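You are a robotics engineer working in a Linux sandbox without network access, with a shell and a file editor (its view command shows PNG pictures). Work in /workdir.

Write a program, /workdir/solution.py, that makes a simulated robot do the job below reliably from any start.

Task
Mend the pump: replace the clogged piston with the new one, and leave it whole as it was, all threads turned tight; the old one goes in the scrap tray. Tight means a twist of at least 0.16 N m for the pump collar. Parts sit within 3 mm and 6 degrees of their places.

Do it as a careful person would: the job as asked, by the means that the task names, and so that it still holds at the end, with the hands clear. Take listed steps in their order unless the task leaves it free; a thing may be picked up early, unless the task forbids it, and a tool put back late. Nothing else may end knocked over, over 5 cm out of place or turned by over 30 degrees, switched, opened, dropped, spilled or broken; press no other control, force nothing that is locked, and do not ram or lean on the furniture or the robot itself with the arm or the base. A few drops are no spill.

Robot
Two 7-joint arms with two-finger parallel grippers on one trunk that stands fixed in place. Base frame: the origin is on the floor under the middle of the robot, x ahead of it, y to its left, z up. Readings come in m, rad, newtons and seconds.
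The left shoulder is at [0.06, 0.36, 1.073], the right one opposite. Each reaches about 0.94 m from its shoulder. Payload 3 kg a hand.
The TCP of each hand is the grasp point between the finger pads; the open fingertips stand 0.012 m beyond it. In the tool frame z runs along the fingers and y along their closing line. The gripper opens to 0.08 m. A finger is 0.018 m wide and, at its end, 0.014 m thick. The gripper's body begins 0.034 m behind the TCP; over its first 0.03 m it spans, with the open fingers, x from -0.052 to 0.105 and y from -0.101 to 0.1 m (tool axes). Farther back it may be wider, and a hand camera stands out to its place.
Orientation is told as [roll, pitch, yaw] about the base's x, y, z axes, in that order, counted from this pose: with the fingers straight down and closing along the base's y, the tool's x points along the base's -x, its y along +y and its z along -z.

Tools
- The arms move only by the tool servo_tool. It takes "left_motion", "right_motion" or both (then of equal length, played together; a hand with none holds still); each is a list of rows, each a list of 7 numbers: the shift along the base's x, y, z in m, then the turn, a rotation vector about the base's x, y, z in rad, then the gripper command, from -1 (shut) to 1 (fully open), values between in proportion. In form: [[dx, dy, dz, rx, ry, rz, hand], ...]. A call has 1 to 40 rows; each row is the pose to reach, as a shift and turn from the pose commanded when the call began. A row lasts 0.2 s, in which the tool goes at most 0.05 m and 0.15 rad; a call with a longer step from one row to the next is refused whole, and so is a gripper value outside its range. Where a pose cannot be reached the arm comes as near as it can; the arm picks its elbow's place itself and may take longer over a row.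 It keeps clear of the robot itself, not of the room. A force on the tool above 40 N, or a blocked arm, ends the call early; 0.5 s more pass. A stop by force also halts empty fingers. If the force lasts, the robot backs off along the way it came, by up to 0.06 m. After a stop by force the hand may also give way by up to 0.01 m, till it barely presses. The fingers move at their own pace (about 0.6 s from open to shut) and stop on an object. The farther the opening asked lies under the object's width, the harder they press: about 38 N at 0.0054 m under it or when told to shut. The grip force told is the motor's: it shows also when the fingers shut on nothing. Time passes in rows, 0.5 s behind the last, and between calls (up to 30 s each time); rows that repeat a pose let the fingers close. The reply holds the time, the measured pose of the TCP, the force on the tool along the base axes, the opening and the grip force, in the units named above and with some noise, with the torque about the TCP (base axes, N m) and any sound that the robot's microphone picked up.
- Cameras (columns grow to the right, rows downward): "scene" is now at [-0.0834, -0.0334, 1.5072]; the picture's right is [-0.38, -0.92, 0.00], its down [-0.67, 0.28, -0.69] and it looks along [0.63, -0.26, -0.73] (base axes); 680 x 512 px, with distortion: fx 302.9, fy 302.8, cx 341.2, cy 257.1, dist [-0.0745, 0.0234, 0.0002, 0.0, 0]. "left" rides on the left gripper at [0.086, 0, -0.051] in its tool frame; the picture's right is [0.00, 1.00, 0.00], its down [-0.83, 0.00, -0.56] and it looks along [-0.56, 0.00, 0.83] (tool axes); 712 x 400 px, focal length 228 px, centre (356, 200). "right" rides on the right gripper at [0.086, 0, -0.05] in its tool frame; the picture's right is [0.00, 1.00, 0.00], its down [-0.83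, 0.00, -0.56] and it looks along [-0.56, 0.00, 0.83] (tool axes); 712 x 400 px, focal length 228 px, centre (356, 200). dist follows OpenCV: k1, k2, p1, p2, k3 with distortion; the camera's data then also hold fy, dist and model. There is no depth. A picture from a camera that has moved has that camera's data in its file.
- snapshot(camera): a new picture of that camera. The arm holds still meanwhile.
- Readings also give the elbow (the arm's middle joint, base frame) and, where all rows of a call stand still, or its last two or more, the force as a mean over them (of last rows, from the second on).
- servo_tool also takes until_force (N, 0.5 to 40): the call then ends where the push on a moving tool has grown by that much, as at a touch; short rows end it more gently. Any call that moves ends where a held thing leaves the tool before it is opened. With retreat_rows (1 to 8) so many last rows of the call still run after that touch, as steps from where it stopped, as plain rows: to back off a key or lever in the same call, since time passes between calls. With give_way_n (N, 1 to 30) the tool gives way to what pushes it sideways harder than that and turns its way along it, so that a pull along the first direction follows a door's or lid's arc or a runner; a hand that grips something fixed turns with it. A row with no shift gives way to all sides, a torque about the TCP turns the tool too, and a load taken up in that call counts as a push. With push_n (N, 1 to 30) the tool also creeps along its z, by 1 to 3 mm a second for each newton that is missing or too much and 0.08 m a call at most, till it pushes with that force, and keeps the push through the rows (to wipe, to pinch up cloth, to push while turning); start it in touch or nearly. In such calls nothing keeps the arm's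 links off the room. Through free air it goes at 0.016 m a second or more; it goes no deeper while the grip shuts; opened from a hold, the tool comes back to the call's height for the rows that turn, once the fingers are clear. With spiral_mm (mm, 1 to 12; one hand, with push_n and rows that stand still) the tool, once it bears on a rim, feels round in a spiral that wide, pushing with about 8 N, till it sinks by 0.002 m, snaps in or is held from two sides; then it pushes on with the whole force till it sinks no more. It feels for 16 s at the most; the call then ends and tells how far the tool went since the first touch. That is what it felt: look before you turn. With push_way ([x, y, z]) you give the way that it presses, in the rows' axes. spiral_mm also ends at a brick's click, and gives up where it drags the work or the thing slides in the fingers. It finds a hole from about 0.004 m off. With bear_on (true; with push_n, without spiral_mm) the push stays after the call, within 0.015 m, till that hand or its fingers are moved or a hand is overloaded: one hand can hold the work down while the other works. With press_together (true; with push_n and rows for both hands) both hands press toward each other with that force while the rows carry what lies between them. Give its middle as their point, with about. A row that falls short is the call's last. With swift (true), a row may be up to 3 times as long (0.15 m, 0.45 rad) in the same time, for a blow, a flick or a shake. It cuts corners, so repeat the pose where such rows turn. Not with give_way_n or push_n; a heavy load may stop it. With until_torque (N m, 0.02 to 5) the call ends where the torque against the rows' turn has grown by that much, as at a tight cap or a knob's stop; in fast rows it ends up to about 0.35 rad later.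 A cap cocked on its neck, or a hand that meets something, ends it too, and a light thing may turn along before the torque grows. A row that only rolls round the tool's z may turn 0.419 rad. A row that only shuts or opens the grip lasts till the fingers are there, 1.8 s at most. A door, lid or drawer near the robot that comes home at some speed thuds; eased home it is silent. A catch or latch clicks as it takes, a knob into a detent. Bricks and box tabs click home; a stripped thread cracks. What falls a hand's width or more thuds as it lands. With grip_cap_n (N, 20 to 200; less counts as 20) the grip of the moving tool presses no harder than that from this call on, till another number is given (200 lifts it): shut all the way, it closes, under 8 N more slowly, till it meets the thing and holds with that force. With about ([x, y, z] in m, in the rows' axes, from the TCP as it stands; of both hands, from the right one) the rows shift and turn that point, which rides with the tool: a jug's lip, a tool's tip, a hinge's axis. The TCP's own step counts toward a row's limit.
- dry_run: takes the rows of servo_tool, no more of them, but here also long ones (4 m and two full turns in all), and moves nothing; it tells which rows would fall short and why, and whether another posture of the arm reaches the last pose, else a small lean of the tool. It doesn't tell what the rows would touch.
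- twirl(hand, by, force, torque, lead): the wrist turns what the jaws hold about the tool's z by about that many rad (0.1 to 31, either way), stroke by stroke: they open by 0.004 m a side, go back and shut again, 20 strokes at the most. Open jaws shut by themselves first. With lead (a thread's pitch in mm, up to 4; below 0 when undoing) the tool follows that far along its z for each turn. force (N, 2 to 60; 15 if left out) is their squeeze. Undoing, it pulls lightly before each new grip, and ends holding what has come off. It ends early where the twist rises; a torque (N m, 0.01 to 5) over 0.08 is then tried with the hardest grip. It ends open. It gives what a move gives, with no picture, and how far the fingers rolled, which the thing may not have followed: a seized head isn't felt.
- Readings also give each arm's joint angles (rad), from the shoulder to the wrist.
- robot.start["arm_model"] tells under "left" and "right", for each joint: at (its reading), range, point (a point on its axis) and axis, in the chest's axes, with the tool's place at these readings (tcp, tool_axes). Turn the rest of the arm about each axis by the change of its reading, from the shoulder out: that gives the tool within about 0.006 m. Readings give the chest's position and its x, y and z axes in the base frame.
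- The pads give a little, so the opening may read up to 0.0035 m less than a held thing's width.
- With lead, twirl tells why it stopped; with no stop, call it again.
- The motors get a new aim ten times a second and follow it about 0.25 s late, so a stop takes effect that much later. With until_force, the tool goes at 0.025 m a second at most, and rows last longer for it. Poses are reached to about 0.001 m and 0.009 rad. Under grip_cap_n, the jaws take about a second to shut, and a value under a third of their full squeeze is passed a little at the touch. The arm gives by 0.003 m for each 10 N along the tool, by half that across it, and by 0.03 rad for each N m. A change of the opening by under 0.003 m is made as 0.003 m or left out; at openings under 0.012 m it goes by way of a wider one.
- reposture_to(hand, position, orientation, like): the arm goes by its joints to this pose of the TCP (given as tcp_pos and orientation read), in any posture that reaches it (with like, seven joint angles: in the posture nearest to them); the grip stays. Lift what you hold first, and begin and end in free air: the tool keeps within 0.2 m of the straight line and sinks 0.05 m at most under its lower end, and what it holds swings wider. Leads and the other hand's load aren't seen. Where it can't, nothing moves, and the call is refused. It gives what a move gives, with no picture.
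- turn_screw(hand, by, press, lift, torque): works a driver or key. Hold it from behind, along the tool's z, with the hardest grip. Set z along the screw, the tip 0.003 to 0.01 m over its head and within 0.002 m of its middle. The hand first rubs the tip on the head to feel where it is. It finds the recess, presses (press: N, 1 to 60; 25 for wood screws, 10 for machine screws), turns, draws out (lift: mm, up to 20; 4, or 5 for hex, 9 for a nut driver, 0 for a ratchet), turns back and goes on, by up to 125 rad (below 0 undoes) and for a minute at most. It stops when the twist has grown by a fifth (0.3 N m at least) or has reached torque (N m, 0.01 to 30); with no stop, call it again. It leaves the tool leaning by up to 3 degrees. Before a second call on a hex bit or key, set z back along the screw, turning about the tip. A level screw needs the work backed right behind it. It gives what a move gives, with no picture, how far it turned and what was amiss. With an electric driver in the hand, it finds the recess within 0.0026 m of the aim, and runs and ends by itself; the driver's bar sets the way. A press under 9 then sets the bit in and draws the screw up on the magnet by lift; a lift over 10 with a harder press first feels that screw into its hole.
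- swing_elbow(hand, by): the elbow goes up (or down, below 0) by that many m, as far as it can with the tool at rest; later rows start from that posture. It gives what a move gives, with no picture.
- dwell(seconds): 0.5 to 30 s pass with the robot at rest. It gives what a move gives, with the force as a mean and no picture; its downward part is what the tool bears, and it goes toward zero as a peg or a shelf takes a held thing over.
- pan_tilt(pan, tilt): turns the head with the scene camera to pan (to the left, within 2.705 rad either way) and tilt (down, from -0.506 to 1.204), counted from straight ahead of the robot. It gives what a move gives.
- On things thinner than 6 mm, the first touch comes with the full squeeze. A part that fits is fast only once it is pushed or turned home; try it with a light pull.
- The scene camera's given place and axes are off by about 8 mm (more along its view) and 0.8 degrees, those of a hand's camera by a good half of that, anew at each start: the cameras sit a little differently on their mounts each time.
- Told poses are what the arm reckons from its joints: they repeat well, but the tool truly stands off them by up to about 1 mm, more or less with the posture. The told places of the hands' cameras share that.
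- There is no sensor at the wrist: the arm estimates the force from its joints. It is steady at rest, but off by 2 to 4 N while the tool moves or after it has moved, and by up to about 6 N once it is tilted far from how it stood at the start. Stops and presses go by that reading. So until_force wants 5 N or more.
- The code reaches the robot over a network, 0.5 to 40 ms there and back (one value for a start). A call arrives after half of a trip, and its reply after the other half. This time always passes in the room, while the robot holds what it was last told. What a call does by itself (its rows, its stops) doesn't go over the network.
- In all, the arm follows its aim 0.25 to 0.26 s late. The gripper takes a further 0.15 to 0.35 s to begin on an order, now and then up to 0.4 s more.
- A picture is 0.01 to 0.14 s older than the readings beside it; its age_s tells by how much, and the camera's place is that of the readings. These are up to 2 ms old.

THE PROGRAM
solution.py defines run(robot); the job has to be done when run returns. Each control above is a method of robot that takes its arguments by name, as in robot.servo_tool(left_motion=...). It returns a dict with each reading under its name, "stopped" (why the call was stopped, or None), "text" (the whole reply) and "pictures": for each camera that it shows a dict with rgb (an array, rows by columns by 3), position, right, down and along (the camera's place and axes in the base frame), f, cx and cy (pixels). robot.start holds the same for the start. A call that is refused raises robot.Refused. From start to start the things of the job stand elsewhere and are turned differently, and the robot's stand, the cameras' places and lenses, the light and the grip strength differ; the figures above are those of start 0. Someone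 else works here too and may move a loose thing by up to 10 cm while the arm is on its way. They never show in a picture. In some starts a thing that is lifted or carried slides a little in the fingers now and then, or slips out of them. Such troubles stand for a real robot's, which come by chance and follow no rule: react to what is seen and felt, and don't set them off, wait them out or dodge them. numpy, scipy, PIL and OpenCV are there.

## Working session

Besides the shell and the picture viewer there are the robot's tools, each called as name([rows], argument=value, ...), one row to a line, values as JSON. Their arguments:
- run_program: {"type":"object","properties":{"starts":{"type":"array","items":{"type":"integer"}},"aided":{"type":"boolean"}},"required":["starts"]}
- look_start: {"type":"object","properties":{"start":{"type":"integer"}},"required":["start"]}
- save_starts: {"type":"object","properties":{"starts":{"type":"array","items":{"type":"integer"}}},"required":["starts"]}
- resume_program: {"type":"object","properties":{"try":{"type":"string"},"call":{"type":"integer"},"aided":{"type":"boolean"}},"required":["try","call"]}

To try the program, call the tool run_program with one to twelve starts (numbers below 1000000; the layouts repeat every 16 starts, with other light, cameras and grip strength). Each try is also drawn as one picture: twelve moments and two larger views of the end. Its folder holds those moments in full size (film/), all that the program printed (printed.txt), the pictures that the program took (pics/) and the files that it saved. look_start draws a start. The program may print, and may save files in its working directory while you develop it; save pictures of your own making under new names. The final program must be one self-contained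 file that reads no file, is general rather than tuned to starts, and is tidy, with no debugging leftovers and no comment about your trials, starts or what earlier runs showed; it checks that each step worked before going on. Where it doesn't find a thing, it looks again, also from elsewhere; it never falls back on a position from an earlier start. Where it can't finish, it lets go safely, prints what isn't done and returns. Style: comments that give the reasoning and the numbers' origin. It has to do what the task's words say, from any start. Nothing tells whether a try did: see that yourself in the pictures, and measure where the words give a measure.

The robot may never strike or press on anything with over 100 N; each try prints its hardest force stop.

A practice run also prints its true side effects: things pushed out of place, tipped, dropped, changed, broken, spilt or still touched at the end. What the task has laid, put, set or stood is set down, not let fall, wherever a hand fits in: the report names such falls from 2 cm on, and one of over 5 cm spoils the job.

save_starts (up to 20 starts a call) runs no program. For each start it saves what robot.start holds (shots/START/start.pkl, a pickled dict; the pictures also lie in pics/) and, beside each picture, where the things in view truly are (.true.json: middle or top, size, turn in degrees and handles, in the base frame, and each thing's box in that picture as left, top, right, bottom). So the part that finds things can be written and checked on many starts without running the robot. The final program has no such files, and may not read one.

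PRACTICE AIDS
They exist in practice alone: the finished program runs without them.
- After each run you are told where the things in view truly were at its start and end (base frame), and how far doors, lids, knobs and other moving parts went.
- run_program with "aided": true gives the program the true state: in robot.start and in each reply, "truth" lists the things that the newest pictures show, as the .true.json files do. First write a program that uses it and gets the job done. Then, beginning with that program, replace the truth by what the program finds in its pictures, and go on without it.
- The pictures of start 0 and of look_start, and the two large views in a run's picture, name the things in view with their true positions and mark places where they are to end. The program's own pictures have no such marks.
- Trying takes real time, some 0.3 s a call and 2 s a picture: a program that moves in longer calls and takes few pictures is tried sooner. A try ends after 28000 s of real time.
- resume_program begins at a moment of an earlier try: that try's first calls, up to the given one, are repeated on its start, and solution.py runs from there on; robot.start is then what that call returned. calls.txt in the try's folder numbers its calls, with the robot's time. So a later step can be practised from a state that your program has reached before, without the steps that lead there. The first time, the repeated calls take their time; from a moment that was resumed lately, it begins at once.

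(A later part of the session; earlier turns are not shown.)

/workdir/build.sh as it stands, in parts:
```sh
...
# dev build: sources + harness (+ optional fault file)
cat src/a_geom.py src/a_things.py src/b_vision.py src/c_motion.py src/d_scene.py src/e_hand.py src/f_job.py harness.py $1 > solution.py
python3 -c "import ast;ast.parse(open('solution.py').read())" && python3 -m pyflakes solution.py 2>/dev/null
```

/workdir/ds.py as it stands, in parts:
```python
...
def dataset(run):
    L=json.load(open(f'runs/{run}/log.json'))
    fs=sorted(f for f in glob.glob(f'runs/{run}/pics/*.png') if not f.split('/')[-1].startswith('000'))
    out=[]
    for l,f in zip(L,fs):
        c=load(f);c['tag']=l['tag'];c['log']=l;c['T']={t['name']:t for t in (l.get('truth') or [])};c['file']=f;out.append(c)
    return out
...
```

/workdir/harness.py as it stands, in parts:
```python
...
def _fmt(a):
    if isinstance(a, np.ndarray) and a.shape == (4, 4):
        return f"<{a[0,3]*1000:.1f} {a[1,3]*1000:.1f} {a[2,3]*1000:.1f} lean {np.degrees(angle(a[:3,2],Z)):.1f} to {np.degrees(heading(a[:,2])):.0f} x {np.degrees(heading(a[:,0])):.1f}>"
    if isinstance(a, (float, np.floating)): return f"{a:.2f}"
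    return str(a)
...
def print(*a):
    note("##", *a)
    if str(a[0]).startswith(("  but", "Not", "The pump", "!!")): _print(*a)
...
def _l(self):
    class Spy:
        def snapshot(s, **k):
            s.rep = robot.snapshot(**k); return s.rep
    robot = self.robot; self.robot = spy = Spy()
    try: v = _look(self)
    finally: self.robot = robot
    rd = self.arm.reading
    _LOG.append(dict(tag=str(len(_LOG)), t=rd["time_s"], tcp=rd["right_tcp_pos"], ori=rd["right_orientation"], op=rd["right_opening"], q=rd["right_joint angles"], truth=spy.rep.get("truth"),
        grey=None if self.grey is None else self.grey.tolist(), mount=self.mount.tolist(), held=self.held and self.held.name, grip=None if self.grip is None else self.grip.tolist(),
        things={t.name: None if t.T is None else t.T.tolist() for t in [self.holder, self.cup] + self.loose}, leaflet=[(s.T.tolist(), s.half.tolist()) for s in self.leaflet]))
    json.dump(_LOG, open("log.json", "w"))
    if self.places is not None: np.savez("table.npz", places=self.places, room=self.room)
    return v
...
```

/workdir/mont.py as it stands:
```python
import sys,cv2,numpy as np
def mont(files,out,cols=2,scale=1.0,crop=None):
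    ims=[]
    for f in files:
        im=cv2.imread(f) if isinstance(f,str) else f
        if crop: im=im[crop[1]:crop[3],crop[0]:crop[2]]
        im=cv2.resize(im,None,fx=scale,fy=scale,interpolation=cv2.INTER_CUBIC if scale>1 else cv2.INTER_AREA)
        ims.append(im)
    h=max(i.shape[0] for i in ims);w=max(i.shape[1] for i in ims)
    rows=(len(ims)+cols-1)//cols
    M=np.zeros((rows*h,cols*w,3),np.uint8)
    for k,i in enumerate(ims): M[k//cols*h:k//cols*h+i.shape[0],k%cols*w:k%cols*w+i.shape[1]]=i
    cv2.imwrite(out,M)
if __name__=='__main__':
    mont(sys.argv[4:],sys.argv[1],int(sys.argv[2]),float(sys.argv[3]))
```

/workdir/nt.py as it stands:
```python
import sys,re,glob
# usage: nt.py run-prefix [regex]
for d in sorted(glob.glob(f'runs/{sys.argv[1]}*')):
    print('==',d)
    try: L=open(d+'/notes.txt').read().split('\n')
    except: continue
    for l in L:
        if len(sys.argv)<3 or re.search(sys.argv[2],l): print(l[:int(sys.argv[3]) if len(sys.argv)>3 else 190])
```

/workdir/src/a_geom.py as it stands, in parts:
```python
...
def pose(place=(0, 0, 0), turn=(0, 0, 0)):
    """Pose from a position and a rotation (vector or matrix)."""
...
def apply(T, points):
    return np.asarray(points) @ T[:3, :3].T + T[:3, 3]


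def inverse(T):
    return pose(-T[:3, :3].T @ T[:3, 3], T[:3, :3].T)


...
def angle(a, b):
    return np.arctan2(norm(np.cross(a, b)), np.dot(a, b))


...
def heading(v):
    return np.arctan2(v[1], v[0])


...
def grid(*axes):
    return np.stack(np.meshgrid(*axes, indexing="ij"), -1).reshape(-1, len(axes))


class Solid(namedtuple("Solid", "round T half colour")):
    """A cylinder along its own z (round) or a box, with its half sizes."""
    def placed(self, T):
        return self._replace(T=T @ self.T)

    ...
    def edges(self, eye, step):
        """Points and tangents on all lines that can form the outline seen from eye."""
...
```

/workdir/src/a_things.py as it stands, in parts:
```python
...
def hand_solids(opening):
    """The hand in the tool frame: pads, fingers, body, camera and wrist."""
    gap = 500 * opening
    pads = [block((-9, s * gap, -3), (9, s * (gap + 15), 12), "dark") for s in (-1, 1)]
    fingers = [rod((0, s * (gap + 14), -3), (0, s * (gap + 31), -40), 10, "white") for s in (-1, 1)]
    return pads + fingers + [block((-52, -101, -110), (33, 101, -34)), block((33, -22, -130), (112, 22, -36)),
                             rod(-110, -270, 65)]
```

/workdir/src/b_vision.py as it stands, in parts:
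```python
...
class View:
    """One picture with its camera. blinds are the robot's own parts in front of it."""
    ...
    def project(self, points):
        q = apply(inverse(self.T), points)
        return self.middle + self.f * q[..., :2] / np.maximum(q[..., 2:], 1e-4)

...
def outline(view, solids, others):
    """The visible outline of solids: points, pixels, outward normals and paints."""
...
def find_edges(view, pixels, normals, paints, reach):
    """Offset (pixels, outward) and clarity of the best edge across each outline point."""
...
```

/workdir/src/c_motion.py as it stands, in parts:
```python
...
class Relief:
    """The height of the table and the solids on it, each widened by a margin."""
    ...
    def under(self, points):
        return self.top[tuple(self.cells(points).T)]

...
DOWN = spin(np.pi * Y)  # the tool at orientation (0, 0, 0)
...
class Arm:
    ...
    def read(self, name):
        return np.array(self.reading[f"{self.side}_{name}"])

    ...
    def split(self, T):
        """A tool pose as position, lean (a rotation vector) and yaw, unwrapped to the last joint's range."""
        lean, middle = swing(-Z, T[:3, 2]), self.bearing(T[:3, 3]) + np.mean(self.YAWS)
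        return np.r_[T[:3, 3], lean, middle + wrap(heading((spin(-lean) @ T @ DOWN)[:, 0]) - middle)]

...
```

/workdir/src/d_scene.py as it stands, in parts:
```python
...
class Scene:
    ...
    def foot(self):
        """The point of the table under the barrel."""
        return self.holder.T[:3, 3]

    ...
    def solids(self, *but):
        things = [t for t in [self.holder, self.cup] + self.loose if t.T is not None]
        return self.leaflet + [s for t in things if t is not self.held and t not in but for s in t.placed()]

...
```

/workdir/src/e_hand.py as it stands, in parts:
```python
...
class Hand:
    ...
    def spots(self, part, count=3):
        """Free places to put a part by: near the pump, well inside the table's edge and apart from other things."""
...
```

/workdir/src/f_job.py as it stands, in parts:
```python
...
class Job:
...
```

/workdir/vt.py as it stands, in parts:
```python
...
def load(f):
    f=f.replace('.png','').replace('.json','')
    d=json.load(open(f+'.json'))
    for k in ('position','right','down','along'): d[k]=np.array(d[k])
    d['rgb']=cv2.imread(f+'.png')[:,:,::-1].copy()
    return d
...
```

```bash
cd /workdir; python3 nt.py 017 "pump 0.*head|palm|held|but|lowered|stops|dry|find |>  ?[a-z]" 170 | grep -v "rolled\|heard: \(pop\|snap\)" | sed 's/lean 0.0 to 0 //g'
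```

```text
== runs/017_start1
   0.0 p-1 ## find the pump
  12.9 p2  > right hand out of reach, approached as far as the arm can: row 9 (row 9: the arm is stretched; short by 0.027 m and 0.122 rad)
  41.6 p9  pump 0.88 <750.2 -12.2 742.1 x 0.2> head 0.97 <750.3 -12.2 874.1 x -90.0> mount <-3.9 1.4 -6.1 lean 0.6 to 15 x 0.3>
  41.6 p9  check collar 0.93 <750.4 -12.0 825.1 lean 1.2 to -150 x 0.1> moved [ 0.24  0.14 -0.51]
  41.6 p9  check head 0.96 <750.0 -12.1 873.2 lean 0.8 to -19 x -89.8> moved [-0.29  0.1  -0.93]
  41.6 p9  find scrap tray 0.86 <489.2 -13.5 741.9 lean 0.1 to 168 x 0.2>
  41.6 p9  find new piston 0.84 <671.2 -99.6 742.1 lean 0.1 to 88 x 137.6>
  50.2 p10 check head 0.96 <750.3 -12.5 874.3 lean 0.1 to -80 x -89.8> moved [ 0.25 -0.43  1.09]
  61.8 p11 held head [0.75 0.7  0.7  0.7  0.7  0.69] [-0.12 -0.67  0.56] [0.05 0.11 0.01]
  64.7 p11 lowered [ 0.11 -0.74 -0.06] [-0.2  0.4  0. ]
  67.5 p12 check head 0.86 <550.6 -133.7 741.8 lean 0.0 to 102 x -120.2> moved [-0.01 -0.12 -0.25]
  73.8 p13 check collar 0.89 <750.2 -12.0 824.8 lean 0.1 to -30 x 0.2> moved [-0.21  0.   -0.3 ]
  78.2 p13 palm -2.10
 132.0 p13 > right hand out of reach, approached as far as the arm can: row 9 (row 9: the arm is stretched; short by 0.028 m and 0.0 rad)
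== runs/017_start12
   0.0 p-1 ## find the pump
  13.2 p2  > right hand out of reach, approached as far as the arm can: row 9 (row 9: the arm is stretched; short by 0.01 m and 0.035 rad)
  43.5 p9  pump 0.87 <699.2 -10.9 741.7 x 0.2> head 0.96 <699.4 -10.9 873.7 x -89.8> mount <-3.7 8.0 -14.7 lean 0.1 to 3 x -0.1>
  43.5 p9  check collar 0.95 <699.0 -10.9 824.4 lean 1.3 to -14 x 0.2> moved [-0.26  0.06 -0.84]
  43.5 p9  check head 0.96 <698.8 -10.9 873.3 lean 1.2 to -11 x -89.8> moved [-0.55  0.03 -0.44]
  43.5 p9  find scrap tray 0.82 <438.4 -12.3 741.5 lean 0.1 to -154 x 0.3>
  43.5 p9  find new piston 0.82 <810.0 -58.1 741.6 lean 0.1 to 175 x 126.0>
  52.1 p10 check head 0.93 <699.2 -11.3 874.8 lean 0.6 to 50 x -89.9> moved [ 0.4  -0.37  1.55]
  62.3 p11 held head [0.83 0.78 0.79 0.78 0.78 0.78] [-0.45  0.21  1.85] [ 0.44  0.4  -0.04]
  65.1 p11 lowered [ 0.51  0.64 -0.56] [-0.2 -0.7  1.8]
  67.9 p12 check head 0.91 <699.8 -135.9 741.5 lean 0.0 to -19 x -120.3> moved [-0.46 -0.64 -0.2 ]
  73.3 p13 check collar 0.85 <699.0 -10.5 824.5 lean 0.5 to 62 x 0.3> moved [0.04 0.37 0.08]
  77.7 p13 palm -2.11
 137.1 p14 held collar [0.86 0.81 0.81 0.81 0.25 0.5 ] [ 1.23 -0.55 -2.55] [-0.12  0.57  0.  ]
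 140.0 p14 lowered [ 0.45 -0.58 -0.27] [-0.2  0.   0.9]
 142.8 p15 check collar 0.82 <625.0 -111.4 740.7 lean 0.1 to 27 x 30.0> moved [-0.04  0.36 -1.04]
 150.5 p16 check clogged piston 0.94 <699.2 -10.8 799.7 lean 0.1 to 47 x 45.2> moved [-0.05  0.11 -0.03]
 161.6 p17 held clogged piston [0.65 0.06 0.07 0.4  0.03 0.49] [-4.31 -0.71 -0.89] [ -0.52 -25.3   -0.24]
 164.8 p18 held clogged piston [0.58 0.6  0.51 0.55 0.52 0.45] [-2.46  1.19  8.49] [ 1.04 -1.8   0.42]
 166.9 p19 held clogged piston [0.65 0.59 0.61 0.61 0.04 0.51] [0.01 0.49 0.16] [0.24 0.16 0.09]
 166.9 p20 check scrap tray 0.91 <438.6 -11.2 742.2 lean 0.2 to 111 x 0.1> moved [0.21 1.02 0.61]
 169.8 p20 lowered [0.68 0.17 7.12] [ 1.4 -1.3  0.7]
 169.8 p20 ##   but: something is in the way of the clogged piston
 174.7 p21 held clogged piston [0.61 0.79 0.6  0.64 0.13 0.39] [ 0.72 -0.79  9.35] [-0.51 -4.68 -0.27]
 177.8 p22 held clogged piston [0.79 0.75 0.73 0.76 0.24 0.28] [ 2.39  0.15 -1.1 ] [ 0.   -0.55  0.01]
 180.7 p22 lowered [0.5  0.45 0.57] [ 1.5 -0.2  0.9]
 183.5 p23 check clogged piston 0.96 <539.9 -131.6 741.7 lean 0.1 to -53 x 60.0> moved [-0.3  -0.53  0.03]
 188.9 p24 check clogged piston 0.88 <540.5 -131.2 741.6 lean 0.0 to -56 x 45.0> moved [ 0.55  0.44 -0.13]
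 198.7 p25 held clogged piston [0.66 0.61 0.61 0.61 0.62 0.56] [ 1.43  0.31 -0.99] [-0.3  -0.84 -0.  ]
 198.7 p26 check scrap tray 0.80 <438.7 -9.6 741.8 lean 0.6 to 138 x 0.4> moved [ 0.09  1.68 -0.36]
 202.0 p26 lowered [ 0.16 -0.45  0.25] [ 1.3 -0.4  0.3]
 204.9 p27 check clogged piston 0.76 <438.6 -12.4 746.0 lean 0.1 to -66 x 60.2> moved [-0.15 -0.7  -0.12]
 212.1 p28 check new piston 0.85 <809.2 -58.5 741.6 lean 0.1 to 82 x -174.1> moved [-0.87 -0.4  -0.03]
 223.8 p29 held new piston [0.82 0.77 0.77 0.76 0.16 0.7 ] [ 1.62  0.57 -0.23] [ 0.31 -0.18  0.1 ]
 229.3 p29 lowered [-0.21 -0.14  0.39] [1.3 1.4 0.5]
 232.1 p30 check new piston 0.64 <699.2 -11.3 800.1 lean 0.3 to 166 x 105.1> moved [-0.05 -0.   -0.01]
 238.2 p31 check collar 0.80 <625.4 -111.2 740.3 lean 0.1 to 25 x 30.0> moved [ 0.4   0.22 -0.39]
 248.0 p32 held collar [0.76 0.71 0.71 0.71 0.3  0.56] [ 0.85  0.02 -0.95] [ 0.05  0.52 -0.  ]
 254.9 p32 lowered [-0.36  0.23  0.63] [ 1.2 -0.4  1.2]
 257.7 p33 check collar 0.87 <699.2 -10.8 833.7 lean 1.3 to 42 x 45.5> moved [ 0.39 -0.14 -1.17]
 261.5 p34 check collar 0.86 <699.3 -10.7 833.6 lean 1.2 to 77 x 45.5> moved [ 0.18  0.1  -0.09]
 266.2 p34 palm -2.11
 341.7 p35 check collar 0.90 <699.1 -11.0 824.5 lean 1.3 to 79 x 0.2> moved [-0.1  -0.07 -0.73]
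 346.2 p36 check head 0.90 <699.9 -135.5 741.6 lean 0.0 to 82 x -120.3> moved [0.15 0.38 0.09]
 357.2 p37 held head [0.79 0.74 0.75 0.74 0.47 0.72] [-0.05  0.71  0.32] [0.02 0.41 0.16]
 360.4 p37 lowered [-0.01  0.11  1.56] [ 0.2 -0.3  1. ]
 365.6 p38 check head 0.91 <698.9 -11.4 874.3 lean 0.2 to 70 x -90.0> moved [-0.15 -0.52  0.44]
 385.7 p42 check scrap tray 0.86 <438.6 -12.6 741.3 lean 0.6 to 142 x 0.4> moved [-0.06 -3.09 -0.46]
 385.7 p42 check clogged piston 0.88 <437.8 -13.8 745.9 lean 0.1 to -48 x 60.3> moved [-0.79 -1.47 -0.19]
 385.7 p42 check collar 0.90 <699.4 -11.2 823.7 lean 0.8 to 37 x 0.1> moved [ 0.25 -0.16 -0.75]
 385.7 p42 check head 0.95 <699.2 -11.0 872.6 lean 0.9 to -21 x -89.9> moved [ 0.36  0.41 -1.72]
== runs/017_start13
   0.0 p-1 ## find the pump
  12.9 p2  > right hand out of reach, approached as far as the arm can: row 9 (row 9: the arm is stretched; short by 0.01 m and 0.052 rad)
  42.0 p9  pump 0.84 <699.1 -9.4 742.7 x 0.3> head 0.93 <699.1 -9.4 874.6 x -89.7> mount <0.4 2.7 -14.3 lean 0.3 to 161 x -0.1>
  42.0 p9  check collar 0.88 <699.1 -9.4 825.2 lean 0.5 to 36 x 0.3> moved [ 0.01  0.03 -0.93]
  42.0 p9  check head 0.93 <699.0 -9.4 874.3 lean 0.7 to -3 x -89.6> moved [-0.15  0.06 -0.32]
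  42.0 p9  find scrap tray 0.86 <438.2 -11.1 742.6 lean 0.1 to -93 x 0.4>
  42.0 p9  find new piston 0.87 <836.8 -21.8 755.6 lean 89.9 to 180 x 115.1>
  63.2 p12 check new piston 0.89 <836.0 -22.4 756.7 lean 88.6 to 180 x 172.1> moved [-0.73 -0.65  1.19]
  69.7 p13 check head 1.00 <699.0 -9.4 874.8 lean 0.1 to 156 x -89.6> moved [ 0.07 -0.04  0.48]
  80.8 p14 held head [0.83 0.78 0.78 0.78 0.74 0.78] [-0.41  0.67  0.1 ] [ 0.03 -0.11 -0.03]
  83.7 p14 lowered [0.36 0.18 0.02] [ 0.  -0.7  1.4]
  86.6 p15 check head 0.90 <699.6 -134.7 742.5 lean 0.0 to 68 x -119.7> moved [-0.5  -0.47 -0.15]
  90.8 p16 check collar 0.88 <699.2 -9.3 825.7 lean 0.9 to 79 x 0.3> moved [0.12 0.06 0.41]
  94.9 p16 palm -3.08
 153.7 p17 held collar [0.84 0.78 0.78 0.79 0.36 0.56] [-0.83  0.73 -3.99] [-0.35  0.17  0.  ]
 156.6 p17 lowered [ 0.3   0.15 -0.39] [-0.1 -0.7  2.2]
 159.2 p18 check collar 0.86 <624.6 -109.7 741.9 lean 0.1 to 36 x 30.0> moved [-0.33 -0.05 -0.74]
 166.9 p19 check clogged piston 0.91 <699.1 -9.4 800.6 lean 0.4 to 51 x 45.3> moved [ 0.04  0.01 -0.1 ]
 178.1 p20 held clogged piston [0.75 0.69 0.7  0.71 0.37 0.71] [-0.07  0.9  -1.05] [ 0.17 -0.91  0.  ]
 178.1 p21 check scrap tray 0.74 <438.9 -7.1 742.6 lean 0.6 to 156 x 0.5> moved [ 0.71  4.01 -0.02]
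 181.4 p21 lowered [-0.1  -0.04  0.72] [-0.3 -1.   2.6]
 184.3 p22 check clogged piston 0.73 <437.7 -12.1 746.5 lean 0.1 to -80 x 60.4> moved [-0.33 -0.9  -0.14]
 184.3 p22 stops [inf inf inf inf inf inf inf inf inf inf inf inf inf inf inf] [0.    inf  inf  inf  inf 0.12  inf  inf  inf  inf 0.    inf  inf  inf  inf]
== runs/017_start3
   0.0 p-1 ## find the pump
  43.0 p9  pump 0.88 <701.0 -109.4 742.0 x 0.2> head 0.96 <701.0 -109.3 874.1 x -89.8> mount <-3.2 -3.4 -5.1 lean 0.3 to 24 x 0.3>
  43.0 p9  check collar 0.82 <700.8 -109.5 824.7 lean 0.6 to -20 x 0.2> moved [-0.15 -0.08 -0.8 ]
  43.0 p9  check head 0.95 <700.9 -109.4 873.5 lean 0.4 to -54 x -89.7> moved [-0.14 -0.1  -0.59]
  43.0 p9  find scrap tray 0.82 <440.0 -110.9 741.5 lean 0.0 to -108 x 0.4>
  43.0 p9  find new piston 0.86 <857.8 -219.4 741.9 lean 0.1 to 146 x -165.2>
  52.8 p10 check head 0.97 <701.3 -109.6 874.5 lean 0.2 to -12 x -89.7> moved [ 0.38 -0.16  0.96]
  63.5 p11 held head [0.89 0.84 0.84 0.84 0.84 0.83] [-1.   -0.67  0.26] [0.62 0.22 0.08]
  66.4 p11 lowered [ 0.76 -0.26  0.01] [-1.   0.  -1.2]
  69.2 p12 check head 0.95 <666.9 -230.1 741.7 lean 0.0 to -7 x -119.8> moved [-0.26 -0.36 -0.34]
  74.5 p13 check collar 0.88 <700.8 -109.3 825.0 lean 1.4 to -95 x 0.1> moved [-0.04  0.2   0.3 ]
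  78.9 p13 palm -1.63
 137.5 p14 held collar [0.84 0.78 0.79 0.78 0.43 0.43] [-0.82 -0.16 -2.39] [-0.26  0.25  0.  ]
 140.3 p14 lowered [-0.3   0.21 -0.13] [ 0.3  0.1 -2.2]
 143.5 p15 check collar 0.84 <595.6 -190.5 740.7 lean 0.1 to 12 x 30.0> moved [-0.35 -1.   -1.33]
 151.0 p16 check clogged piston 0.89 <701.0 -109.4 799.9 lean 0.2 to -57 x 45.2> moved [ 0.01 -0.05 -0.09]
 161.9 p17 held clogged piston [0.73 0.68 0.68 0.67 0.68 0.65] [-0.74 -0.57 -0.9 ] [-0.41 -0.63 -0.  ]
 161.9 p18 check scrap tray 0.83 <440.8 -109.6 742.2 lean 0.3 to -115 x 0.3> moved [0.85 1.33 0.77]
 165.3 p18 lowered [ 0.15 -0.54  0.93] [-0.4 -0.6 -0.4]
 168.1 p19 check clogged piston 0.71 <439.7 -111.2 745.4 lean 0.1 to -111 x 45.4> moved [-0.47  0.26 -0.04]
 174.4 p20 check new piston 0.95 <855.4 -218.8 741.9 lean 0.1 to 77 x 179.5> moved [-2.37  0.63 -0.01]
 181.6 p20 > stopped in row 6 (right hand): the held thing left the tool; the commanded pose is now the measured one
 183.2 p20 ##   but: stopped in row 6 (right hand): the held thing left the tool; the commanded pose is now the measured one
 208.5 p24 check scrap tray 0.86 <440.6 -110.7 741.4 lean 0.5 to -140 x 0.2> moved [-0.25 -1.09 -0.84]
 208.5 p24 check clogged piston 0.83 <438.2 -112.6 745.2 lean 0.1 to -81 x 45.5> moved [-1.5  -1.43 -0.23]
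 208.5 p24 check collar 0.95 <596.1 -191.0 740.2 lean 0.1 to 30 x 30.0> moved [ 0.44 -0.46 -0.49]
 208.5 p24 check head 0.86 <667.7 -231.1 741.4 lean 0.0 to -48 x -119.8> moved [ 0.76 -0.93 -0.29]
 208.5 p24 check new piston 0.27 <701.1 -109.3 800.0 lean 1.9 to 69 x 0.2> moved [ 0.06  0.08 -0.04]
 208.5 p24 find new piston 0.90 <834.1 -166.7 757.1 lean 98.3 to 81 x -99.0>
 222.7 p27 check new piston 0.93 <832.8 -166.8 759.1 lean 98.4 to 81 x -98.8> moved [-1.27 -0.1   1.99]
 222.7 p27 stops [inf inf inf inf inf inf inf inf inf inf inf inf inf] [0.02  inf  inf  inf  inf 0.12  inf  inf 0.    inf  inf  inf  inf]
== runs/017_start5
   0.0 p-1 ## find the pump
  44.5 p9  pump 0.86 <699.2 -60.8 741.9 x -0.1> head 0.95 <699.3 -60.7 873.8 x -89.7> mount <-1.7 1.8 5.4 lean 0.4 to -11 x -0.0>
  44.5 p9  check collar 0.85 <699.2 -60.7 824.7 lean 0.5 to -98 x -0.1> moved [ 0.07  0.09 -0.67]
  44.5 p9  check head 0.94 <699.2 -60.7 873.4 lean 0.5 to -85 x -89.8> moved [-0.06  0.08 -0.4 ]
  44.5 p9  find scrap tray 0.84 <438.0 -61.1 742.0 lean 0.2 to -164 x -0.0>
  44.5 p9  find new piston 0.86 <671.6 -160.5 741.9 lean 0.1 to 52 x 0.1>
  54.1 p10 check head 0.94 <699.5 -60.9 874.0 lean 0.4 to 56 x -89.9> moved [ 0.27 -0.26  0.65]
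  65.5 p11 held head [0.78 0.73 0.73 0.73 0.7  0.73] [0.26 0.83 0.06] [0.19 0.25 0.03]
  68.4 p11 lowered [-0.42 -0.06 -0.13] [ 2.  -0.5 -0.2]
  71.1 p12 check head 0.89 <543.8 -180.9 741.6 lean 0.1 to 70 x -120.0> moved [ 0.28 -0.24 -0.3 ]
  76.9 p13 check collar 0.84 <699.5 -60.8 824.5 lean 0.7 to 49 x -0.1> moved [ 0.24 -0.12 -0.17]
  81.4 p13 palm -2.87
 141.7 p14 held collar [0.62 0.57 0.57 0.57 0.29 0.34] [ 0.5  -0.26 -2.26] [-0.2   0.67  0.  ]
 144.8 p14 lowered [ 1.25  0.64 -0.72] [0.8 1.6 1.2]
 147.7 p15 check collar 0.79 <573.8 -81.2 740.6 lean 0.1 to -6 x 0.0> moved [-1.54 -1.29 -1.26]
 156.1 p16 check clogged piston 0.90 <699.3 -60.9 799.8 lean 0.5 to 174 x 44.9> moved [ 0.12 -0.16 -0.11]
 167.1 p17 held clogged piston [0.65 0.6  0.6  0.6  0.6  0.53] [ 0.48  0.66 -0.01] [ 0.1  -1.46  0.  ]
 167.1 p18 check scrap tray 0.80 <439.2 -59.2 742.1 lean 0.5 to 153 x 0.1> moved [1.17 1.9  0.06]
 170.6 p18 lowered [0.69 0.37 0.4 ] [1.4 0.6 1.8]
 173.4 p19 check clogged piston 0.74 <437.7 -61.5 746.0 lean 0.2 to -62 x 59.9> moved [-0.95 -0.72  0.  ]
 177.7 p20 check new piston 0.87 <672.0 -159.4 741.6 lean 0.1 to -65 x 59.9> moved [ 0.39  1.07 -0.3 ]
 187.7 p21 held new piston [0.53 0.48 0.46 0.47 0.1  0.49] [ 0.14  0.53 -0.46] [ 0.18  0.13 -0.  ]
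 193.1 p21 lowered [ 0.27 -0.34  0.59] [ 0.1  2.1 -0.1]
 195.9 p22 check new piston 0.72 <699.5 -61.3 800.4 lean 1.0 to -135 x 45.2> moved [ 0.05 -0.15 -0.03]
 200.9 p23 check collar 0.82 <574.3 -81.1 740.5 lean 0.1 to -11 x 0.0> moved [ 0.49  0.18 -0.1 ]
 213.2 p24 held collar [0.82 0.76 0.76 0.76 0.5  0.45] [-1.03  0.32 -1.58] [-0.2   0.65  0.  ]
 219.7 p24 lowered [ 0.13 -0.27  0.72] [ 2.1  1.1 -1.2]
 222.6 p25 check collar 0.83 <699.5 -60.8 833.6 lean 0.5 to 49 x 44.9> moved [ 0.23  0.11 -1.46]
 227.3 p26 check collar 0.80 <699.6 -60.8 833.5 lean 0.6 to -32 x 44.8> moved [ 0.13  0.01 -0.18]
 231.5 p26 palm -2.87
 307.6 p27 check collar 0.80 <699.4 -60.9 824.4 lean 1.1 to 71 x -0.1> moved [ 0.27 -0.11 -1.02]
 312.6 p28 check head 0.89 <543.7 -180.8 741.8 lean 0.1 to 65 x -120.0> moved [-0.13  0.06  0.18]
 322.9 p29 held head [0.54 0.66 0.66 0.49 0.33 0.65] [-0.12  0.73 -0.25] [-0.18  0.64 -0.17]
 326.2 p29 lowered [0.94 1.02 1.68] [2.8 2.5 0.3]
 331.6 p30 check head 0.89 <699.2 -61.0 873.7 lean 0.4 to 99 x -89.7> moved [-0.48 -0.16 -0.24]
 352.1 p34 check scrap tray 0.83 <438.4 -61.4 742.2 lean 0.5 to 158 x 0.0> moved [-0.74 -2.17  0.12]
 352.1 p34 check clogged piston 0.88 <435.8 -62.5 745.9 lean 0.1 to -29 x 60.2> moved [-1.94 -1.02 -0.12]
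 352.1 p34 check collar 0.85 <699.3 -60.8 824.9 lean 0.6 to -104 x -0.1> moved [-0.14  0.08  0.53]
 352.1 p34 check head 0.94 <699.1 -60.7 873.4 lean 0.7 to -28 x -89.5> moved [-0.17  0.23 -0.29]
== runs/017_start8
   0.0 p-1 ## find the pump
  43.7 p9  pump 0.84 <700.8 -60.1 743.2 x 0.2> head 0.96 <700.8 -60.1 875.2 x -89.9> mount <0.7 2.6 9.1 lean 0.4 to -87 x -0.3>
  43.7 p9  check collar 0.80 <700.9 -60.0 826.0 lean 0.7 to -74 x 0.2> moved [ 0.03  0.04 -0.69]
  43.7 p9  check head 0.93 <700.7 -60.0 874.6 lean 0.6 to -47 x -89.7> moved [-0.06  0.06 -0.62]
  43.7 p9  find scrap tray 0.84 <439.9 -61.2 743.0 lean 0.0 to -38 x 0.3>
  43.7 p9  find new piston 0.82 <765.4 -143.6 743.1 lean 0.1 to 121 x -4.8>
  53.3 p10 check head 0.95 <700.8 -60.4 875.6 lean 0.2 to 29 x -89.8> moved [ 0.09 -0.34  1.03]
  64.8 p11 held head [0.8  0.75 0.75 0.75 0.39 0.75] [ 0.01 -0.05 -0.05] [-0.06 -0.38 -0.03]
  67.8 p11 lowered [0.5  0.42 0.13] [-0.4 -0.3  0.4]
  71.0 p12 check head 0.90 <627.0 -160.0 743.1 lean 0.0 to 112 x -150.0> moved [ 0.4  -0.19 -0.15]
  76.7 p13 check collar 0.77 <700.8 -60.1 826.7 lean 1.5 to -93 x 0.1> moved [-0.08 -0.08  0.63]
  80.7 p13 palm -3.12
 135.5 p14 held collar [0.9  0.43 0.85 0.85 0.42 0.44] [ 1.47 -0.16 -3.6 ] [-0.07  0.29  0.  ]
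 138.4 p14 lowered [0.52 0.26 0.07] [-0.7 -0.1  1.3]
 141.2 p15 check collar 0.86 <581.0 -105.1 742.2 lean 0.1 to 133 x 165.0> moved [-0.48  0.08 -1.02]
 150.3 p16 check clogged piston 0.89 <700.9 -60.1 801.2 lean 0.8 to 2 x 45.2> moved [ 0.03 -0.04  0.02]
 161.1 p17 held clogged piston [0.69 0.64 0.63 0.64 0.63 0.52] [ 0.69 -0.67 -0.86] [-0.45 -1.9  -0.01]
 161.1 p18 check scrap tray 0.80 <440.6 -59.4 743.7 lean 0.3 to 156 x 0.3> moved [0.65 1.8  0.79]
 164.4 p18 lowered [-0.28 -0.74  0.63] [-0.9  0.3  1.8]
 167.2 p19 check clogged piston 0.78 <439.6 -62.1 746.8 lean 0.2 to -88 x 60.3> moved [-0.05 -0.2  -0.18]
 172.8 p20 check new piston 0.83 <765.0 -143.4 743.0 lean 0.2 to 173 x -19.5> moved [-0.45  0.18 -0.09]
 182.7 p21 held new piston [0.51 0.46 0.44 0.44 0.13 0.45] [-0.63 -0.4  -0.94] [ 0.31  0.12 -0.  ]
 188.2 p21 lowered [ 0.5  -0.09  0.51] [0.6 0.9 0.8]
 190.9 p22 check new piston 0.74 <701.3 -60.0 801.5 lean 1.2 to -128 x 45.0> moved [-0.04  0.   -0.24]
 197.8 p23 check collar 0.88 <580.6 -105.0 742.1 lean 0.1 to 123 x 165.0> moved [-0.44  0.06 -0.08]
 210.7 p24 held collar [0.63 0.45 0.57 0.58 0.47 0.41] [-0.8  -0.04 -1.21] [-0.24  0.99  0.  ]
 217.0 p24 lowered [0.74 0.78 7.3 ] [ 0.2 -0.5  1.2]
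 218.9 p25 held collar [0.63 0.57 0.58 0.47 0.42 0.43] [-0.36 -0.68 -0.62] [-0.65  4.32  0.07]
 224.6 p25 lowered [ 1.53  0.83 23.76] [-0.4 -0.3  1.7]
 225.4 p25 ##   but: the collar sits badly in the fingers
 230.8 p26 held collar [0.76 0.71 0.7  0.7  0.54 0.32] [-0.59 -0.12  0.21] [-1.32  7.17  0.29]
 233.8 p26 lowered [ 0.18 -0.03  0.39] [0.4 0.2 2.6]
 236.8 p27 check collar 0.55 <722.0 -186.6 742.3 lean 0.1 to 25 x 60.0> moved [ 5.62 -1.58 -0.89]
 239.4 p28 check collar 0.74 <722.1 -186.1 742.1 lean 0.1 to 27 x 75.0> moved [ 0.12  0.48 -0.22]
 250.1 p29 held collar [0.55 0.48 0.51 0.48 0.36 0.43] [ 0.97 -0.44 -1.29] [ 0.15  0.93 -0.  ]
 256.3 p29 lowered [0.58 0.23 7.15] [ 0.8 -0.1  0.3]
 259.9 p30 held collar [0.59 0.53 0.59 0.54 0.47 0.44] [-0.58  0.07  0.23] [0.29 3.74 0.  ]
 266.2 p30 lowered [0.55 0.31 5.77] [ 0.6  0.3 -0.1]
 266.9 p30 ##   but: the collar sits badly in the fingers
 272.9 p31 held collar [0.91 0.87 0.86 0.46 0.48 0.25] [ 0.19 -0.32 -0.01] [ 0.42  7.85 -0.09]
 275.8 p31 lowered [-0.06  0.33 -0.07] [0.7 0.7 1.3]
 278.6 p32 check collar 0.77 <713.6 -183.8 742.1 lean 0.1 to 130 x 105.0> moved [-2.53  0.86 -1.14]
 280.8 p33 check collar 0.77 <713.3 -183.3 742.2 lean 0.1 to 136 x 105.0> moved [-0.34  0.52  0.12]
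 292.3 p34 held collar [0.54 0.48 0.51 0.49 0.36 0.46] [-0.47 -0.51 -1.67] [-0.1   0.68  0.  ]
 298.8 p34 lowered [-0.16 -0.39  1.06] [ 0.4 -0.4  1.2]
 301.6 p35 check collar 0.59 <700.7 -60.3 835.5 lean 0.8 to 42 x 45.0> moved [ 0.05  0.09 -1.33]
 306.2 p36 check collar 0.71 <700.7 -60.5 836.0 lean 0.5 to 56 x 45.0> moved [-0.01 -0.15  0.52]
 310.2 p36 palm -3.22
 375.5 p37 check collar 0.62 <700.7 -60.4 826.6 lean 0.8 to 60 x 0.2> moved [-0.16 -0.32 -0.13]
 379.9 p38 check head 0.87 <626.8 -160.1 743.0 lean 0.0 to 157 x -150.1> moved [-0.21 -0.11 -0.07]
 390.6 p39 held head [0.74 0.69 0.69 0.69 0.48 0.69] [ 0.61 -0.83 -0.64] [-0.5  -0.57  0.18]
 393.0 p39 lowered [-0.25 -0.1  11.17] [0.1 0.2 0.7]
 395.6 p40 held head [0.68 0.69 0.59 0.63 0.45 0.63] [-0.28  0.04  0.3 ] [-0.07  0.24  0.02]
 398.8 p40 lowered [0.3  0.98 1.67] [0.2 0.4 2. ]
 403.8 p41 check head 0.96 <700.9 -60.5 875.5 lean 0.2 to 78 x -90.0> moved [-0.05 -0.18 -0.3 ]
 422.8 p45 check scrap tray 0.86 <440.1 -61.4 743.2 lean 0.2 to 149 x 0.4> moved [-0.43 -2.   -0.54]
 422.8 p45 check clogged piston 0.81 <437.9 -63.7 746.6 lean 0.1 to -70 x 60.4> moved [-1.65 -1.6  -0.16]
 422.8 p45 check collar 0.81 <700.9 -60.1 825.7 lean 0.3 to -19 x 0.2> moved [ 0.27  0.32 -0.86]
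 422.8 p45 check head 0.92 <700.9 -59.9 874.2 lean 0.7 to -43 x -90.0> moved [ 0.04  0.59 -1.25]
```

```bash
cd /workdir; cat > rp.py <<'E'
# offline replay helpers
for _f in ('a_geom','a_things','b_vision','c_motion','d_scene','e_hand','f_job'): exec(open(f'/workdir/src/{_f}.py').read())
import json,glob,time
from vt import load
from mont import mont
np.set_printoptions(precision=2,suppress=True,linewidth=220)
def _fmt(a):
    if isinstance(a, np.ndarray) and a.shape == (4, 4):
        return f"<{a[0,3]*1000:.1f} {a[1,3]*1000:.1f} {a[2,3]*1000:.1f} lean {np.degrees(angle(a[:3,2],Z)):.1f} to {np.degrees(heading(a[:,2])):.0f} x {np.degrees(heading(a[:,0])):.1f}>"
    if isinstance(a, (float, np.floating)): return f"{a:.2f}"
    return str(a)
QUIET=[False]
def note(*a):
    if not QUIET[0]: print(*map(_fmt,a))
class Fake:
    def dry_run(s,**k): return {'text':'ok'}
def logof(run): return json.load(open(f'runs/{run}/log.json'))
def files(run): return sorted(f for f in glob.glob(f'runs/{run}/pics/*.png') if not f.split('/')[-1].startswith('000'))
def viewof(run,k,state=None):
    L=logof(run);l=L[k];s=L[k if state is None else state];c=load(sorted(files(run),key=lambda f:int(f.split('/')[-1].split('_')[0]))[k])
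    tool=pose(l['tcp'],Rotation.from_euler('xyz',l['ori']).as_matrix())@DOWN
    v=View(c,s['grey'],np.array(s['mount']),[x.placed(tool) for x in hand_solids(l['op'])[:5]]);v.rgb=c['rgb'];v.tool=tool;v.truth={t['name']:t for t in l.get('truth') or []}
    return v
def jobof(run,k):
    l=logof(run)[k];r=Fake();r.start={'right_tcp_pos':l['tcp'],'right_orientation':l['ori'],'right_opening':l['op']}
    j=Job(r);s=j.scene
    for t in [s.holder,s.cup]+s.loose:
        T=l['things'][t.name];t.T=None if T is None else np.array(T)
        if t.name==l['held']: s.held=t;s.grip=np.array(l['grip'])
    s.leaflet=[Solid(False,np.array(T),np.array(h),None) for T,h in l['leaflet']]
    s.grey=l['grey'];s.mount=np.array(l['mount'])
    try: z=np.load(f'runs/{run}/table.npz');s.places,s.room=z['places'],z['room']
    except: pass
    s.spout=s.holder.T@pose(.132*Z,-np.pi/2*Z) if s.holder.T is not None else None
    s.look=lambda:viewof(run,k)
    return j
def draw(view,things=(),centre=(356,200),half=(356,200),s=1,others=(),extra=(),gamma=0.8):
    u,v=view.project(np.array(centre)) if len(centre)==3 else centre
    hx,hy=(half,half) if np.isscalar(half) else half
    u0,v0=int(u-hx),int(v-hy)
    M=np.array([[s,0,-s*u0+(s-1)/2],[0,s,-s*v0+(s-1)/2]],float)
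    im=cv2.warpAffine((255*(view.rgb[:,:,::-1]/255.)**gamma).astype(np.uint8),M,(int(2*hx*s),int(2*hy*s)),flags=cv2.INTER_CUBIC)
    def dots(uv,col):
        for p in uv@M[:,:2].T+M[:,2]:
            if np.abs(p).max()<1e4: cv2.circle(im,(int(p[0]*16),int(p[1]*16)),20 if s>1.5 else 12,col,-1,cv2.LINE_AA,4)
    things=[t for t in things if t.T is not None]
    for t in things:
        rest=[x for o in things if o is not t for x in o.placed()]+list(others)
        P,uv,n,pa=outline(view,t.placed(),rest)
        if not len(P): continue
        off,cl=find_edges(view,uv,n,pa,2);g=(cl>0.25)&(np.abs(off)<1.2)
        dots(uv[g],(0,255,0));dots(uv[~g],(0,0,255))
    for x in extra: dots(view.project(x.edges(view.eye,0.004)[0]),(0,255,255))
    return im
def topmap(scene,marks=(),s=1400):
    P=apply(scene.holder.T,grid(np.arange(-.45,.4,1/s*1.0),np.arange(-.25,.25,1/s),(0,)));nx=len(np.arange(-.45,.4,1/s))
    H=Relief(scene.foot,scene.solids(),0).under(P)-scene.foot[2]
    q=apply(inverse(scene.holder.T),P);room=scene.room.reshape(200,160)[np.clip(((q[:,0]+.5)/.005+.5).astype(int),0,199),np.clip(((q[:,1]+.4)/.005+.5).astype(int),0,159)]
    im=np.where((room>0)[:,None],np.array([200,150,170]),np.array([60,60,60]));im=np.where((H>.001)[:,None],np.clip(np.c_[H*0+40,H*1500+60,255-H*600],0,255),im).astype(np.uint8).reshape(nx,-1,3).transpose(1,0,2)[::-1].copy()
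    for k,m in enumerate(marks):
        q=apply(inverse(scene.holder.T),m);cv2.putText(im,str(k),(int((q[0]+.45)*s)-5,int((.25-q[1])*s)+5),0,.6,(255,255,255),2)
    return im
E
cat > t13.py <<'E'
exec(open('rp.py').read())
ims=[]
for run,k in (('017_start1',-1),('017_start3',-1),('017_start13',-1),('017_start8',12)):
    j=jobof(run,k);s=j.scene
    print(run,inverse(s.holder.T)@s.leaflet[0].T@np.r_[0,-.155,.1,1],s.leaflet[0].half,np.degrees(angle(s.leaflet[0].T[:3,1],Z)))
    ims.append(topmap(s,j.hand.spots(s.collar,5),800))
    ims.append(draw(viewof(run,k),s.loose+[s.holder],extra=s.leaflet))
mont(ims,'v/a.png',2)
E
python3 t13.py
```

```text
Traceback (most recent call last):
  File "/workdir/t13.py", line 1, in <module>
    exec(open('rp.py').read())
    ~~~~^^^^^^^^^^^^^^^^^^^^^^
  File "<string>", line 2, in <module>
  File "<string>", line 7, in <module>
  File "/workdir/nt.py", line 3, in <module>
    for d in sorted(glob.glob(f'runs/{sys.argv[1]}*')):
                                      ~~~~~~~~^^^
IndexError: list index out of range
```

View /workdir/v/a.png

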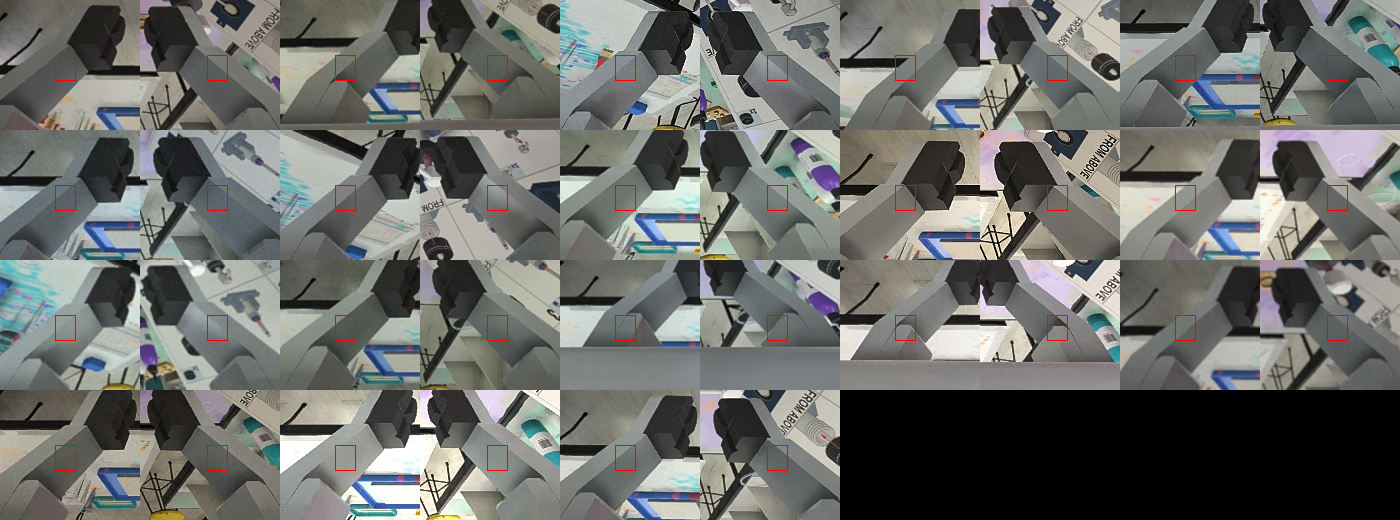

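```bash
cd /workdir; mv nt.py notes.py; rm -rf __pycache__; python3 t13.py 2>&1 | tail
```

```text
017_start1 [-0.02  0.09 -0.    1.  ] [0.22 0.18 0.1 ] 30.65324203949906
017_start3 [ 0.03  0.09 -0.    1.  ] [0.23 0.18 0.1 ] 33.66127046393587
017_start13 [-0.02  0.09  0.    1.  ] [0.24 0.18 0.1 ] 31.942397078543415
017_start8 [0.01 0.09 0.   1.  ] [0.23 0.18 0.1 ] 31.226199834629863
```

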